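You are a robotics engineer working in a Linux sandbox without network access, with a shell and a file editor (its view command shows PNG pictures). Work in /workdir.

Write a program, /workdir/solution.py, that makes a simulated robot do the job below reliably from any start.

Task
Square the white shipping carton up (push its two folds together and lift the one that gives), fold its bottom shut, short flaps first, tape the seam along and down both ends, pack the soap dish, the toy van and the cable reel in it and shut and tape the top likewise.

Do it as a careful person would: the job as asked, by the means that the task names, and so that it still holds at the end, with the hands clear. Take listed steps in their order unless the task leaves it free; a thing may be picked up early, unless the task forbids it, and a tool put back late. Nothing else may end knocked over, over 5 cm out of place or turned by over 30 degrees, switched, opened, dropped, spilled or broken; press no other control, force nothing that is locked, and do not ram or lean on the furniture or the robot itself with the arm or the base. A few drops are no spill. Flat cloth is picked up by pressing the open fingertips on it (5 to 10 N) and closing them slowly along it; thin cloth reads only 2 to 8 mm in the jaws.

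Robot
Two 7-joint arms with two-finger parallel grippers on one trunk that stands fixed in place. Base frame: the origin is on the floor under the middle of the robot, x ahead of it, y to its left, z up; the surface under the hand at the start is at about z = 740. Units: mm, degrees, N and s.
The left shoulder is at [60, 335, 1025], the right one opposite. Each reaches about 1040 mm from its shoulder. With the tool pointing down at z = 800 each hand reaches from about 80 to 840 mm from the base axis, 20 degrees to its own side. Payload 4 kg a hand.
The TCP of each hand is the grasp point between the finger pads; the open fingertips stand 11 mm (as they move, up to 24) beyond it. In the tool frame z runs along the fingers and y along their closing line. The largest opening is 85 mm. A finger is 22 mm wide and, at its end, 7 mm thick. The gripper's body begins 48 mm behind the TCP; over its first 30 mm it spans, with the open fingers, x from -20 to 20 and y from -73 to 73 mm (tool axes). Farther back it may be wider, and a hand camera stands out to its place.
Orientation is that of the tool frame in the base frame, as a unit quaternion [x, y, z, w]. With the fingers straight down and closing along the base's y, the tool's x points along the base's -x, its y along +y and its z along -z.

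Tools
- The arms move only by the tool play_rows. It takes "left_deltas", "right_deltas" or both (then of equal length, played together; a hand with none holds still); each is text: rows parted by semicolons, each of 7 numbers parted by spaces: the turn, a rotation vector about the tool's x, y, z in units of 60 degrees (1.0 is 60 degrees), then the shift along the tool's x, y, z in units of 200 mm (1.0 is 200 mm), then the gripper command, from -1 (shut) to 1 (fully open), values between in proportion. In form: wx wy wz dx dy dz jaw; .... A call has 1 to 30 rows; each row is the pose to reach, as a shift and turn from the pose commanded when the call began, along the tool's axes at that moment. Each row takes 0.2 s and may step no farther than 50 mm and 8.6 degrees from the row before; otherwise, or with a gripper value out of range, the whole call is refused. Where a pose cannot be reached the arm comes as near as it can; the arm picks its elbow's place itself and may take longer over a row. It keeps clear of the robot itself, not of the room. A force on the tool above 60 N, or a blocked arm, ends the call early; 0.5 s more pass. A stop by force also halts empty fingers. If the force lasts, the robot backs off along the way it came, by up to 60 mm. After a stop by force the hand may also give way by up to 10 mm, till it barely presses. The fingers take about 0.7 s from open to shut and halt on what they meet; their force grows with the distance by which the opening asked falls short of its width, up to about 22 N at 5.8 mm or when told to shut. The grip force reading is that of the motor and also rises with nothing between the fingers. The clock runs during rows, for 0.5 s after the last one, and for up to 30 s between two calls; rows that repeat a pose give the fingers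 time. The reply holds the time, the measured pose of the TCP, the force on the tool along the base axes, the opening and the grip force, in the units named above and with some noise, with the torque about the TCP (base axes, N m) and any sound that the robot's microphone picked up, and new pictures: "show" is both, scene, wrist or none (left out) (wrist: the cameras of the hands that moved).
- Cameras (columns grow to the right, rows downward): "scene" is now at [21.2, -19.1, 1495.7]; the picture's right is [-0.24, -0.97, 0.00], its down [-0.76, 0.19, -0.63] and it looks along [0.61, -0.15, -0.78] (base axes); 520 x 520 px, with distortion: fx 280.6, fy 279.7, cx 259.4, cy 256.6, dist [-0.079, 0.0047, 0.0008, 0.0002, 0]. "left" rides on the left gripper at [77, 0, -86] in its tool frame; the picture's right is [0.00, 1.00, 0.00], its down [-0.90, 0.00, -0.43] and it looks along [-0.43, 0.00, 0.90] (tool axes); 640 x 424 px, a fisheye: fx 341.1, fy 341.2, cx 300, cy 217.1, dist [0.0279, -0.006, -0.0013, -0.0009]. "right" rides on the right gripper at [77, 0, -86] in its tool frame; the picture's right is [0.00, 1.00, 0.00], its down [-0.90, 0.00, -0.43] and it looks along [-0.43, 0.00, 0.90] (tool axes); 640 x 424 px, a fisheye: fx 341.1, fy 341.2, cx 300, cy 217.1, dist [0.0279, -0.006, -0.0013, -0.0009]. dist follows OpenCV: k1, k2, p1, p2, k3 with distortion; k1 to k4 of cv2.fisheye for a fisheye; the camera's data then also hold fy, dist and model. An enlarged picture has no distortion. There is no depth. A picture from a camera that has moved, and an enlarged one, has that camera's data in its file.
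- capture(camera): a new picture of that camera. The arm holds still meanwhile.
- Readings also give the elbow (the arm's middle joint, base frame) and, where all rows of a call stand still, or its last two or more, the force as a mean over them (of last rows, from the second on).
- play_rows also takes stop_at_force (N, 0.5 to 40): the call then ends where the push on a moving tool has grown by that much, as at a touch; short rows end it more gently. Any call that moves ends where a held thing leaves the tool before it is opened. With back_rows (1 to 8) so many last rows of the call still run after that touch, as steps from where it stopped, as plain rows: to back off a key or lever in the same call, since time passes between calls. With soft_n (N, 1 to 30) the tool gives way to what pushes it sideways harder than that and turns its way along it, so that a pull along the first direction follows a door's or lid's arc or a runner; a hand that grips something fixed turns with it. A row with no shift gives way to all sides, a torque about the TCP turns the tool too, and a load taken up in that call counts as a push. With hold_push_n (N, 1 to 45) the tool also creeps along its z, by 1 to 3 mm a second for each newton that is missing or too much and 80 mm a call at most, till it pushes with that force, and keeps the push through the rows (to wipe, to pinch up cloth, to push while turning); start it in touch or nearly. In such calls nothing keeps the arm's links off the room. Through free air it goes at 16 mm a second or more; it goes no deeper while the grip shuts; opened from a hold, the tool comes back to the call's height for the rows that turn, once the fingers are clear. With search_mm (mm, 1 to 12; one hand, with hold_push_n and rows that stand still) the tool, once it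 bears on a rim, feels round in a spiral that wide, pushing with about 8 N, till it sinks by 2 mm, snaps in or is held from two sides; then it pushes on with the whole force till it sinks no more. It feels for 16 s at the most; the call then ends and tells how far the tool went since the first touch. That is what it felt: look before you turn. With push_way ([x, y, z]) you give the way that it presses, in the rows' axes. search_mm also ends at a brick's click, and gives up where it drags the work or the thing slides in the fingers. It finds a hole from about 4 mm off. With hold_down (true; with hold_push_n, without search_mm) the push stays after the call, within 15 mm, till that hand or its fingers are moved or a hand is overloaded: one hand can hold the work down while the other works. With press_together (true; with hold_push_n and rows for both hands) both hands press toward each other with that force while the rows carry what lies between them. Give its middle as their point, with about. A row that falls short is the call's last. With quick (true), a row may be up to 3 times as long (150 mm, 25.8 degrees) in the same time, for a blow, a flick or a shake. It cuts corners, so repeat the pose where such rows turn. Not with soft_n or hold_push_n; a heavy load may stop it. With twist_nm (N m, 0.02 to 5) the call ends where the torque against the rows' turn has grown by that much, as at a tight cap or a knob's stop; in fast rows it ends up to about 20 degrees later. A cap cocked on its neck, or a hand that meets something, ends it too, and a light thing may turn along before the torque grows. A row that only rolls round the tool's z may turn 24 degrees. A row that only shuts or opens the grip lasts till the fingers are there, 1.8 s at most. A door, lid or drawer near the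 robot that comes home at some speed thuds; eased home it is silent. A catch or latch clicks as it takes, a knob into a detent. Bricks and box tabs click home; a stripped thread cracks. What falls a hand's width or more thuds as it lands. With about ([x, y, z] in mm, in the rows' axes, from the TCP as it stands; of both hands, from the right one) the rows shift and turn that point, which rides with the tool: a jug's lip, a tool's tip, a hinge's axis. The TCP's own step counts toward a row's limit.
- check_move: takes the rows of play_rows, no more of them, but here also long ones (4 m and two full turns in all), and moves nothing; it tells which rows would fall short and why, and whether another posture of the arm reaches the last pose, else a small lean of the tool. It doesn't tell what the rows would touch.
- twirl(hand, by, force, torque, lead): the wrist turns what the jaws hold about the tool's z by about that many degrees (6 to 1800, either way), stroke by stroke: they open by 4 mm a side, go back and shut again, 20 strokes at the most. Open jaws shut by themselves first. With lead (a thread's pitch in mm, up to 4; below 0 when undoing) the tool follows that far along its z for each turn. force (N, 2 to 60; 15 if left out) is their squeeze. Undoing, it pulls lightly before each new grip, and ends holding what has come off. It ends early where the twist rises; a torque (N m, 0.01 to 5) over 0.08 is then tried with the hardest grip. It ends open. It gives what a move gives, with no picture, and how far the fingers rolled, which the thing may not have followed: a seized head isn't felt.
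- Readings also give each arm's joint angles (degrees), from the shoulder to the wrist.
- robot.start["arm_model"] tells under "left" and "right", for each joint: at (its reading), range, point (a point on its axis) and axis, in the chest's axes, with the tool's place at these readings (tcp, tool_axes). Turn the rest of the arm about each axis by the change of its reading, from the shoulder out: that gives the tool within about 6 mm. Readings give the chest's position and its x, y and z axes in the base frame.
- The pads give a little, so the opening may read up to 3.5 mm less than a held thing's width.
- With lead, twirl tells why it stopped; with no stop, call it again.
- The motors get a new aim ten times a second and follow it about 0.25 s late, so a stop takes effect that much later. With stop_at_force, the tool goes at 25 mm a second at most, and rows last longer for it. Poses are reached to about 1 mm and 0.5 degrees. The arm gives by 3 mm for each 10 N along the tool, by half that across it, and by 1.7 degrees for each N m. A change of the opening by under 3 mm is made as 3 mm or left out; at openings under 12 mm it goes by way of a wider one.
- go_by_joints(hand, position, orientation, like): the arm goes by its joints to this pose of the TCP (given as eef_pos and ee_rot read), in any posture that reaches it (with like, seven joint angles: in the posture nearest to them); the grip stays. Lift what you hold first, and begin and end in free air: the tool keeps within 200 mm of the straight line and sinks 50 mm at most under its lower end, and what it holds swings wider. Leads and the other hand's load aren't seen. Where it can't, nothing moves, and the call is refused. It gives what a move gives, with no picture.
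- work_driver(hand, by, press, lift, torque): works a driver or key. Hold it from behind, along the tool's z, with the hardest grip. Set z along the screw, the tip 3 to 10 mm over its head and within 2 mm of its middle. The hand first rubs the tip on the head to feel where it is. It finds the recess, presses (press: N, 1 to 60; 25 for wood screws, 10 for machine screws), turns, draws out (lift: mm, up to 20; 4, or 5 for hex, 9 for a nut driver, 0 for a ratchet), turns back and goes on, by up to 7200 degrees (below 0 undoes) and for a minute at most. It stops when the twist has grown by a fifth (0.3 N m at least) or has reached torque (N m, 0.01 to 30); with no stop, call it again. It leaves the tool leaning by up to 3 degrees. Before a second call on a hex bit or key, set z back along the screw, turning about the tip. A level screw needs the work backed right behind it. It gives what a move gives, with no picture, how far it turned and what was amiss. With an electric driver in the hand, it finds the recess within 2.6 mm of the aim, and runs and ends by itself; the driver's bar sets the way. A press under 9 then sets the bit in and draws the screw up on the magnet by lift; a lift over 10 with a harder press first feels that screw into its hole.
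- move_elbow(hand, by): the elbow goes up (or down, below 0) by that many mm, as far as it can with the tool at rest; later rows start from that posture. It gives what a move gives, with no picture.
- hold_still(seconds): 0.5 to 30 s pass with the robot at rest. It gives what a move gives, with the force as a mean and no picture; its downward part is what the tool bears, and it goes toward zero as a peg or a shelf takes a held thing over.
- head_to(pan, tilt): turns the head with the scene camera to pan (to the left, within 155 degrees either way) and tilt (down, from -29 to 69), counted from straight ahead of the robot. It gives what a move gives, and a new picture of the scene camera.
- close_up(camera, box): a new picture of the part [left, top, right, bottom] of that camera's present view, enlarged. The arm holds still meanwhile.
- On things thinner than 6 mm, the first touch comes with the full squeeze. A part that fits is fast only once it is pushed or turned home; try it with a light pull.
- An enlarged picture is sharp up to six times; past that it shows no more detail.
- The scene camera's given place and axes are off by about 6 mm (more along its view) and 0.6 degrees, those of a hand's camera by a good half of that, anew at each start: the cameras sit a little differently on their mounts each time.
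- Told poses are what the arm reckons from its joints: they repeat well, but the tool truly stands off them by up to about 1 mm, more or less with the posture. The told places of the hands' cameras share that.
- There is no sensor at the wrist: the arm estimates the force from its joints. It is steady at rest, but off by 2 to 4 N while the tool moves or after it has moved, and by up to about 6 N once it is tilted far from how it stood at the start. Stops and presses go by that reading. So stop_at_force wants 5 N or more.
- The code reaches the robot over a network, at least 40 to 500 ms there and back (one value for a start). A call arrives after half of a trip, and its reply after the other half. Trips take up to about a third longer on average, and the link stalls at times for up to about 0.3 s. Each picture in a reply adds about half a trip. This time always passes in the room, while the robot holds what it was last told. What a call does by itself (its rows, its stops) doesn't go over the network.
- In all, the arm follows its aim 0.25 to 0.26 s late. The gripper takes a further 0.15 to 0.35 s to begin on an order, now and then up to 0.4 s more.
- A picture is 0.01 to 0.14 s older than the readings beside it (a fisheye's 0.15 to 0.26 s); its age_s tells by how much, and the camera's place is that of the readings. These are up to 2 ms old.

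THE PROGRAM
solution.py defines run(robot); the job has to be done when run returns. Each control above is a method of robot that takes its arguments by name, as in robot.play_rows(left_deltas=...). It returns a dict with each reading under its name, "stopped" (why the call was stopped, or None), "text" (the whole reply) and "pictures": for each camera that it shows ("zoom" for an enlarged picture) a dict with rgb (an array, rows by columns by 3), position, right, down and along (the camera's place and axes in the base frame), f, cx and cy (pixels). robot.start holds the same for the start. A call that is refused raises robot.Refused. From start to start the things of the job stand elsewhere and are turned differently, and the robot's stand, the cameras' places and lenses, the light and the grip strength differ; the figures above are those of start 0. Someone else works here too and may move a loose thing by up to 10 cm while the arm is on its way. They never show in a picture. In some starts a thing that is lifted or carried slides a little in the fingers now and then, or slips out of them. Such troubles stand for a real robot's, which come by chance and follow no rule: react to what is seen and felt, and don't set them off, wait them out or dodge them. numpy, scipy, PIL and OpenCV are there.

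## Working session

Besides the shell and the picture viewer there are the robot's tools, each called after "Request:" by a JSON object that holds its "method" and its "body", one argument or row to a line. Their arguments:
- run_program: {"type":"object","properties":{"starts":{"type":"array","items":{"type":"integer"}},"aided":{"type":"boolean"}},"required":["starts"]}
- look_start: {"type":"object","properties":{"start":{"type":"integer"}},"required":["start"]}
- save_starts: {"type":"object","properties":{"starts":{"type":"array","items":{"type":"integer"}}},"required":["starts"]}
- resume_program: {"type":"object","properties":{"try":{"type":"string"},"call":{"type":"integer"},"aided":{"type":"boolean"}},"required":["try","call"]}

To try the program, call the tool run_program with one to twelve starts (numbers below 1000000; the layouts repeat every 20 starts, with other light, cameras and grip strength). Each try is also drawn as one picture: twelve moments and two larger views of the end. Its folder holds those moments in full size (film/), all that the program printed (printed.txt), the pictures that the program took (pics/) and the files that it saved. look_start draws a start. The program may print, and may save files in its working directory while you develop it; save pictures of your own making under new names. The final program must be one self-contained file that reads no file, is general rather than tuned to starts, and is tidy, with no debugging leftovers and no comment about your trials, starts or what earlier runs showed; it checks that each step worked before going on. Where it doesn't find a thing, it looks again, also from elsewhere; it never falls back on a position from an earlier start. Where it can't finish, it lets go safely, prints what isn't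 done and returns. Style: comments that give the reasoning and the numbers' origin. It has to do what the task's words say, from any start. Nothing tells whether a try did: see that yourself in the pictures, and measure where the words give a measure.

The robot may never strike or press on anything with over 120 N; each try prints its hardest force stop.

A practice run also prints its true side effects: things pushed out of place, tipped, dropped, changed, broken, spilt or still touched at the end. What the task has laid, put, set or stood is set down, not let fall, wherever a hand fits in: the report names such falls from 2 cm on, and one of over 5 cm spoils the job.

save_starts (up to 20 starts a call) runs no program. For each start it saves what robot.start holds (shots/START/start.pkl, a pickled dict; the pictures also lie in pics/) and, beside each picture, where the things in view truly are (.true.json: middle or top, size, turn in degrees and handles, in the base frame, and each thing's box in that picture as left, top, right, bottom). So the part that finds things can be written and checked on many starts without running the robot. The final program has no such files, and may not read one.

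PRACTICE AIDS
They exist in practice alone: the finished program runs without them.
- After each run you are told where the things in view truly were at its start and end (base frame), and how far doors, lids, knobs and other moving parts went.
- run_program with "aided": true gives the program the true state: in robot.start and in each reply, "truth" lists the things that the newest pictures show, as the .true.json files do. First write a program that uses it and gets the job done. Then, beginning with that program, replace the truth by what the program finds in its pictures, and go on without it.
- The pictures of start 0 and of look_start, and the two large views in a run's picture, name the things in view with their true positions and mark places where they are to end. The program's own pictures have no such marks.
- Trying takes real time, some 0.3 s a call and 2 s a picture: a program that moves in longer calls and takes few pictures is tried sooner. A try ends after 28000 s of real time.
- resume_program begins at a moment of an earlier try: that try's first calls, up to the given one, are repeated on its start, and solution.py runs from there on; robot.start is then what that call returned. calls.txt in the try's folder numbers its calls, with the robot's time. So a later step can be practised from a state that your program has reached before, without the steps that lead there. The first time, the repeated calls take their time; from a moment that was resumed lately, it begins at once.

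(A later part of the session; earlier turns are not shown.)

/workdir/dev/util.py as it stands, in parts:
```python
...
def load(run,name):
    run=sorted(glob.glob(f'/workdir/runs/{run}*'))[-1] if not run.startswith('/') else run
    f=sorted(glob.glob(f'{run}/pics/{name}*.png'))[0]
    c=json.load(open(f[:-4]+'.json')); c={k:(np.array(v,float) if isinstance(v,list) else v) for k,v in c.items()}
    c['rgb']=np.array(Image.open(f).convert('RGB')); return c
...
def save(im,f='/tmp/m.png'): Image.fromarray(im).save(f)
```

```bash
cd /workdir; ls runs/039_start12/film runs/039_start12/pics | tr '\n' ' '; cat dev/mont.py; cat dev/util.py | head -60
```

```text
runs/039_start12/film: 00_0s.png 01_10s.png 02_41s.png 03_70s.png 04_94s.png 05_115s.png 06_153s.png 07_192s.png 08_270s.png 09_337s.png 10_393s.png 11_398s.png  runs/039_start12/pics: 000_left.json 000_left.png 000_right.json 000_right.png 000_scene.json 000_scene.png 003_scene.json 003_scene.png 005_scene.json 005_scene.png 007_scene.json 007_scene.png 008_scene.json 008_scene.png 012_left.json 012_left.png 013_right.json 013_right.png 036_scene.json 036_scene.png 038_scene.json 038_scene.png 039_scene.json 039_scene.png 042_left.json 042_left.png 044_right.json 044_right.png 049_scene.json 049_scene.png 053_left.json 053_left.png 054_right.json 054_right.png 062_scene.json 062_scene.png 066_left.json 066_left.png 067_right.json 067_right.png 073_scene.json 073_scene.png 076_left.json 076_left.png 078_right.json 078_right.png 083_scene.json 083_scene.png 086_left.json 086_left.png 087_right.json 087_right.png 096_scene.json 096_scene.png 100_left.json 100_left.png 112_right.json 112_right.png 208_scene.json 208_scene.png 213_left.json 213_left.png 214_right.json 214_right.png 219_scene.json 219_scene.png 222_left.json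 222_left.png 223_right.json 223_right.png 234_scene.json 234_scene.png 236_scene.json 236_scene.png import sys,glob
from PIL import Image, ImageDraw
# usage: mont.py run cols scale pattern...
run=sorted(glob.glob(f'/workdir/runs/{sys.argv[1]}*'))[-1]; cols=int(sys.argv[2]); sc=float(sys.argv[3])
fs=[]
for p in sys.argv[4:]:
    fs+=sorted(glob.glob(f'{run}/{p}' if '/' in p or p.endswith('.png') else f'{run}/pics/{p}*.png'))
ims=[Image.open(f).convert('RGB') for f in fs]
ims=[i.resize((int(i.width*sc),int(i.height*sc)),Image.LANCZOS) for i in ims]
w=max(i.width for i in ims); h=max(i.height for i in ims)
W=Image.new('RGB',(w*cols,h*((len(ims)+cols-1)//cols)))
for k,(i,f) in enumerate(zip(ims,fs)):
    W.paste(i,((k%cols)*w,(k//cols)*h)); ImageDraw.Draw(W).text(((k%cols)*w+3,(k//cols)*h+3),f.split('/')[-1][:-4],fill=(255,0,255))
W.save('/tmp/m.png'); print(len(fs),W.size)
from lib0 import *
import json,glob
from PIL import Image
def load(run,name):
    run=sorted(glob.glob(f'/workdir/runs/{run}*'))[-1] if not run.startswith('/') else run
    f=sorted(glob.glob(f'{run}/pics/{name}*.png'))[0]
    c=json.load(open(f[:-4]+'.json')); c={k:(np.array(v,float) if isinstance(v,list) else v) for k,v in c.items()}
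    c['rgb']=np.array(Image.open(f).convert('RGB')); return c
def rectify(c,o,ax,ay,xr,yr,res,grid=10):
    xs=np.arange(xr[0],xr[1],res); ys=np.arange(yr[1],yr[0],-res)
    P=o+xs[None,:,None]*ax+ys[:,None,None]*ay
    uv=project(c,P).astype(np.float32); im=cv2.remap(c['rgb'],uv[...,0],uv[...,1],cv2.INTER_CUBIC)
    if grid:
        ov=im.copy()
        for x in range(int(np.ceil(xr[0]/grid)*grid),xr[1],grid):
            u=int(round((x-xr[0])/res)); cv2.line(ov,(u,0),(u,im.shape[0]),(0,255,0),1)
        for y in range(int(np.ceil(yr[0]/grid)*grid),yr[1],grid):
            v=int(round((yr[1]-y)/res)); cv2.line(ov,(0,v),(im.shape[1],v),(0,255,0),1)
        im=cv2.addWeighted(im,.8,ov,.2,0)
        for x in range(int(np.ceil(xr[0]/grid/2)*grid*2),xr[1],grid*2): cv2.putText(im,str(x),(int((x-xr[0])/res),12),0,.35,(255,0,0),1)
        for y in range(int(np.ceil(yr[0]/grid/2)*grid*2),yr[1],grid*2): cv2.putText(im,str(y),(0,int((yr[1]-y)/res)),0,.35,(255,0,0),1)
    return im
def save(im,f='/tmp/m.png'): Image.fromarray(im).save(f)
```

```bash
cd /workdir; python3 - <<'E'
from PIL import Image
import glob
fs=['runs/039_start0/film/08_201s.png','runs/039_start0/film/09_250s.png']+sorted(glob.glob('runs/039_start12/film/0[789]*'))+sorted(glob.glob('runs/039_start12/film/10*'))
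ims=[Image.open(f) for f in fs]; print([(f,i.size) for f,i in zip(fs,ims)])
w,h=ims[0].size
M=Image.new('RGB',(w*3,h*2))
for k,i in enumerate(ims[:6]): M.paste(i,((k%3)*w,(k//3)*h))
M.save('/tmp/m.png')
E
```

```text
[('runs/039_start0/film/08_201s.png', (640, 400)), ('runs/039_start0/film/09_250s.png', (640, 400)), ('runs/039_start12/film/07_192s.png', (640, 400)), ('runs/039_start12/film/08_270s.png', (640, 400)), ('runs/039_start12/film/09_337s.png', (640, 400)), ('runs/039_start12/film/10_393s.png', (640, 400))]
```

View /tmp/m.png

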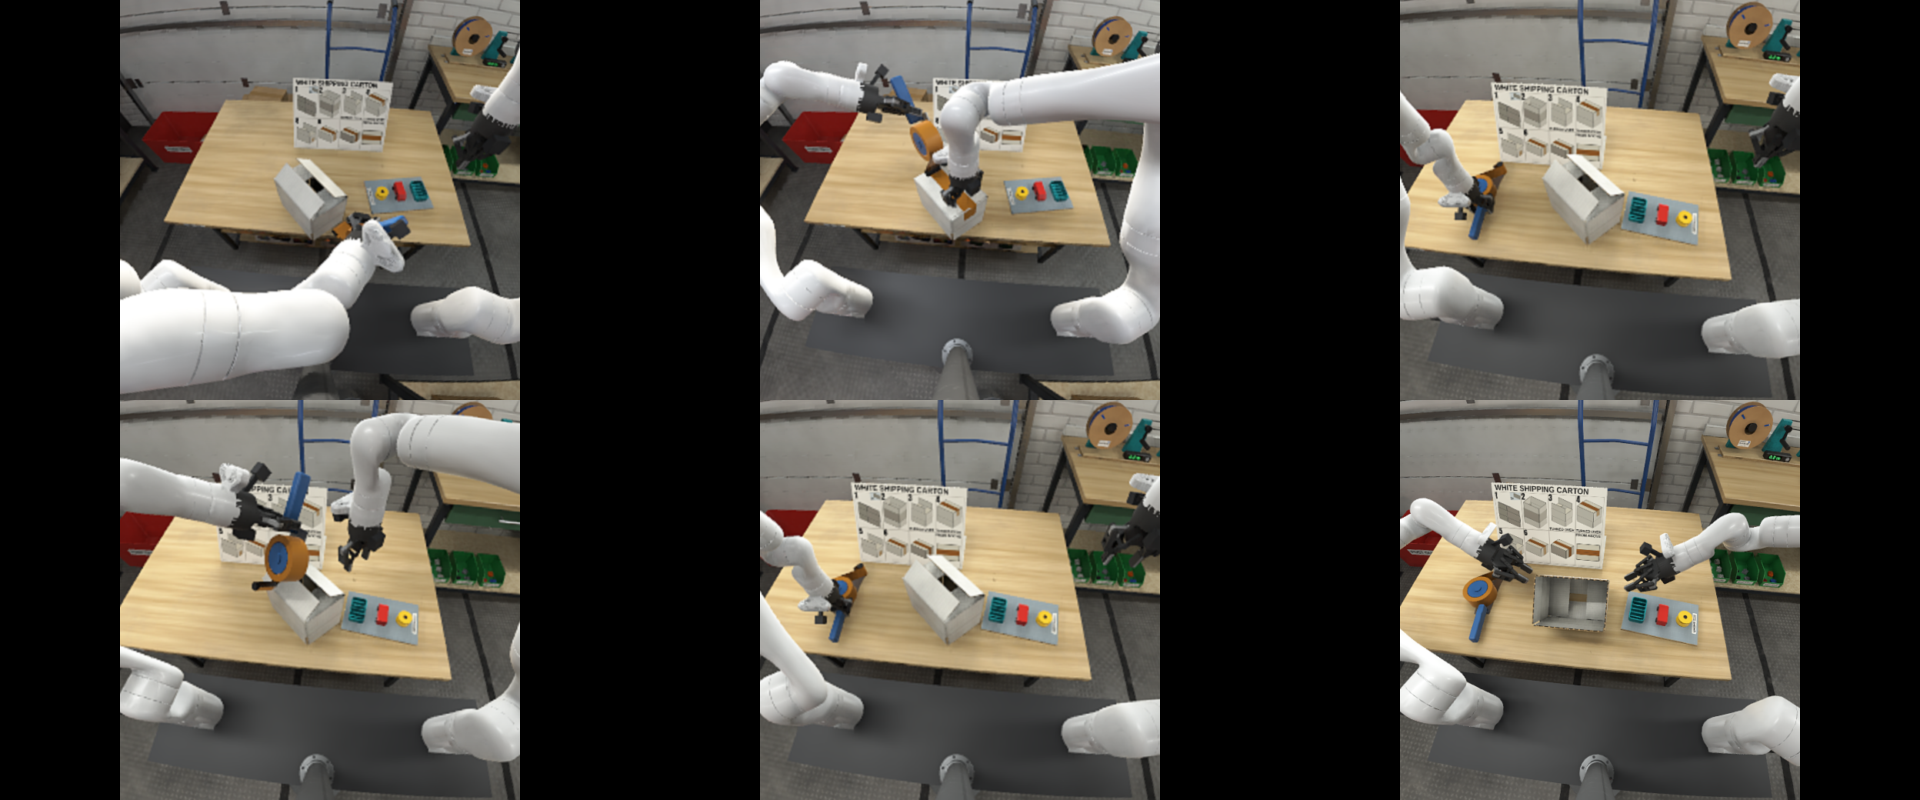

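```bash
cd /workdir; ls -d runs/01[5-8]* runs/029* runs/03[0-6]*; ls runs/016*/pics | grep png | tr '\n' ' '; python3 dev/mont.py 016 3 1 '0*_left' '0*_right'
```

```text
runs/015_start0
runs/016_start0
runs/017_start0
runs/018_start0
runs/029_start0
runs/030_start0
runs/031_start0
runs/032_start0
runs/033_start0
runs/034_start0
runs/035_start0
runs/036_start0
000_left.png 000_right.png 000_scene.png 009_scene.png 013_scene.png 2 (1920, 424)
```

```bash
cd /workdir; for r in 015 017 018 029 030 031 032 033 034 035 036; do echo $r $(ls runs/${r}*/pics | grep png | tr '\n' ' '); done
```

```text
015 022_scene.png 026_scene.png 030_scene.png 032_scene.png 034_scene.png
017 014_scene.png 024_right.png 025_zoom.png 030_right.png 031_zoom.png 033_right.png 034_zoom.png
018 047_right.png
029 148_zoom.png 156_scene.png 161_scene.png 164_scene.png 165_scene.png 166_zoom.png
030 169_zoom.png 177_scene.png 178_zoom.png 180_scene.png 181_zoom.png 184_scene.png 185_zoom.png 186_scene.png
031 170_zoom.png 176_right.png 179_right.png 182_scene.png
032 183_scene.png 184_scene.png 185_zoom.png 187_scene.png
033 170_zoom.png 196_scene.png 197_zoom.png 200_scene.png
034 170_zoom.png 183_scene.png 184_zoom.png 187_scene.png
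035 188_scene.png 209_scene.png 210_left.png 216_scene.png 217_zoom.png 218_scene.png
036 220_right.png 221_scene.png
```

```bash
cd /workdir; python3 - <<'E'
from PIL import Image
fs=['runs/035_start0/pics/210_left.png','runs/017_start0/pics/024_right.png','runs/017_start0/pics/025_zoom.png','runs/017_start0/pics/031_zoom.png','runs/017_start0/pics/034_zoom.png','runs/039_start0/pics/101_left.png']
M=Image.new('RGB',(640*3,480*2))
for k,f in enumerate(fs):
    i=Image.open(f).convert('RGB'); i.thumbnail((640,480)); M.paste(i,((k%3)*640,(k//3)*480))
M.save('/tmp/m.png')
E
```

```text
(no output)
```

View /tmp/m.png

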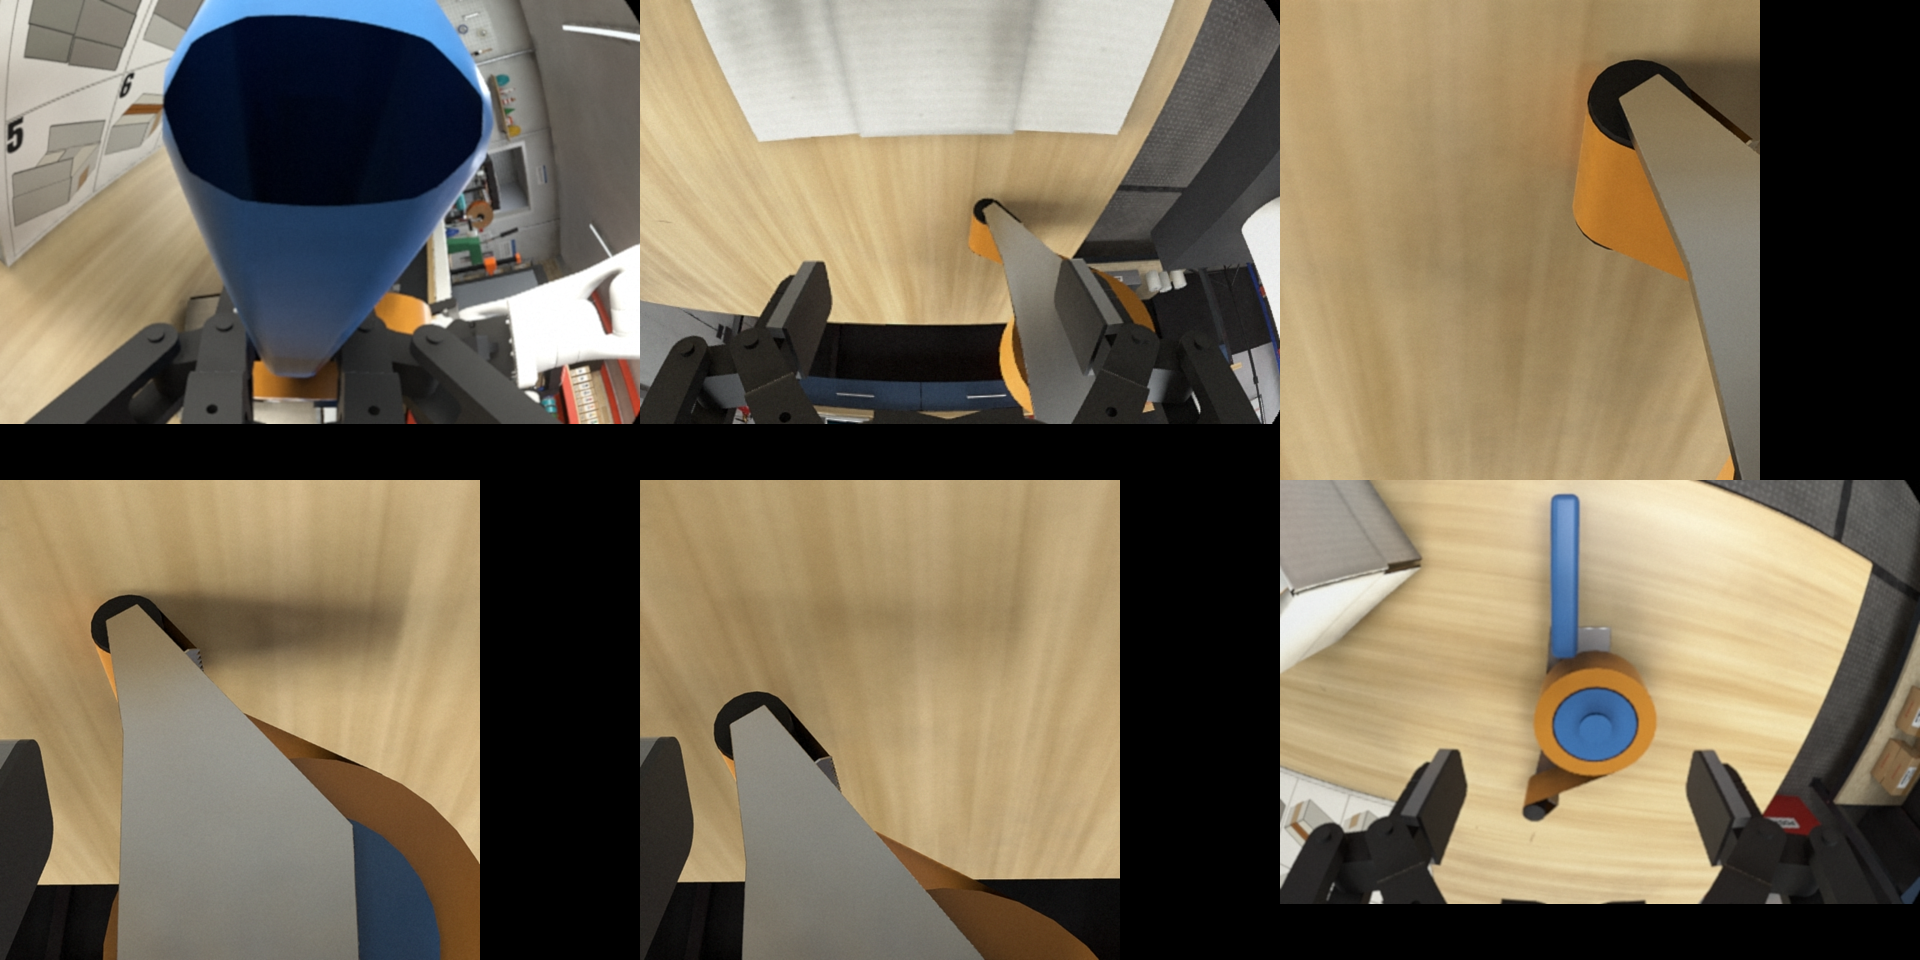

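```bash
cd /workdir; python3 - <<'E'
import pickle
d=pickle.load(open('runs/039_start0/loc015.pkl','rb'))
for k,t in d['truth'].items(): print(k,{a:b for a,b in t.items() if a not in('name','box')})
E
cat runs/039_start0/printed.txt; python3 dev/mont.py 039_start0 2 1.3 173_left 174_right 167_scene 182_left
```

```text
white shipping carton {'centre': [368.0, 119.0, 861.0], 'size': [200.0, 101.0, 4.0], 'yaw': -136.0, 'tilt': 90, 'foot_top_z': [811.0, 912.0]}
soap dish {'centre': [538.0, -370.0, 760.0], 'size': [90.0, 54.0, 22.0], 'yaw': -170.0, 'tilt': 0, 'foot_top_z': [749.0, 771.0]}
inside {'top': [417.0, 67.0, 906.0], 'size': [188.0, 128.0], 'yaw': -136.0}
toy van {'centre': [523.0, -286.0, 767.0], 'size': [76.0, 39.0, 36.0], 'yaw': -170.0, 'tilt': 0, 'foot_top_z': [749.0, 785.0]}
cable reel {'centre': [510.0, -212.0, 764.0], 'size': [48.0, 48.0, 30.0], 'yaw': -170.0, 'tilt': 0, 'foot_top_z': [749.0, 779.0]}
blue tape gun {'centre': [515.0, 357.0, 769.0], 'size': [307.0, 125.0, 58.0], 'yaw': 11.0, 'tilt': 0, 'foot_top_z': [740.0, 798.0], 'handles': [[426.0, 322.0, 769.0]]}
left wall {'centre': [489.0, 135.0, 861.0], 'moves': 'turns', 'axis': [0.0, 0.0, 1.0], 'pivot': [533.0, 81.0, 861.0], 'now': 87.2, 'shut_open': [90.0, 0.0]}
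left bottom flap {'centre': [462.0, 112.0, 908.0], 'handles': [[456.0, 77.0, 908.0]], 'moves': 'turns', 'axis': [0.66, -0.75, 0.0], 'pivot': [489.0, 135.0, 908.0], 'now': 90.2, 'shut_open': [90.0, 0.0]}
left top flap {'centre': [489.0, 135.0, 779.0], 'handles': [[489.0, 135.0, 752.0]], 'moves': 'turns', 'axis': [-0.66, 0.75, 0.0], 'pivot': [489.0, 135.0, 815.0], 'now': -0.0, 'shut_open': [90.0, 0.0]}
front bottom flap {'centre': [392.0, 93.0, 912.0], 'handles': [[435.0, 96.0, 912.0]], 'moves': 'turns', 'axis': [0.72, 0.69, 0.0], 'pivot': [368.0, 119.0, 912.0], 'now': 90.3, 'shut_open': [90.0, 0.0]}
front top flap {'centre': [368.0, 118.0, 775.0], 'handles': [[369.0, 118.0, 748.0]], 'moves': 'turns', 'axis': [-0.72, -0.69, 0.0], 'pivot': [368.0, 119.0, 811.0], 'now': 1.6, 'shut_open': [90.0, 0.0]}
back bottom flap {'centre': [438.0, 36.0, 912.0], 'handles': [[395.0, 34.0, 912.0]], 'moves': 'turns', 'axis': [-0.72, -0.69, 0.0], 'pivot': [462.0, 11.0, 912.0], 'now': 90.4, 'shut_open': [90.0, 0.0]}
back wall {'centre': [462.0, 11.0, 861.0], 'moves': 'turns', 'axis': [0.0, 0.0, 1.0], 'pivot': [389.0, -57.0, 861.0], 'now': 92.8, 'shut_open': [90.0, 0.0]}
right bottom flap {'centre': [368.0, 18.0, 908.0], 'handles': [[374.0, 53.0, 907.0]], 'moves': 'turns', 'axis': [-0.66, 0.75, 0.0], 'pivot': [341.0, -5.0, 908.0], 'now': 91.2, 'shut_open': [90.0, 0.0]}
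right wall {'centre': [342.0, -6.0, 861.0], 'moves': 'turns', 'axis': [0.0, 0.0, 1.0], 'pivot': [297.0, 48.0, 861.0], 'now': 87.2, 'shut_open': [90.0, 0.0]}
right top flap {'centre': [341.0, -5.0, 779.0], 'handles': [[341.0, -5.0, 752.0]], 'moves': 'turns', 'axis': [0.66, -0.75, 0.0], 'pivot': [341.0, -5.0, 815.0], 'now': 0.0, 'shut_open': [90.0, 0.0]}
back top flap {'centre': [462.0, 11.0, 775.0], 'handles': [[462.0, 11.0, 748.0]], 'moves': 'turns', 'axis': [0.72, 0.69, 0.0], 'pivot': [462.0, 11.0, 811.0], 'now': 0.6, 'shut_open': [90.0, 0.0]}
FAIL 10 spread the top flaps Trouble right hand out of reach, approached as far as the arm can: row 18 (row 18: joint 6 at its end (1 is at the shoulder); short by 8.0 mm and 5.0 degrees)
4 (1664, 1352)
```

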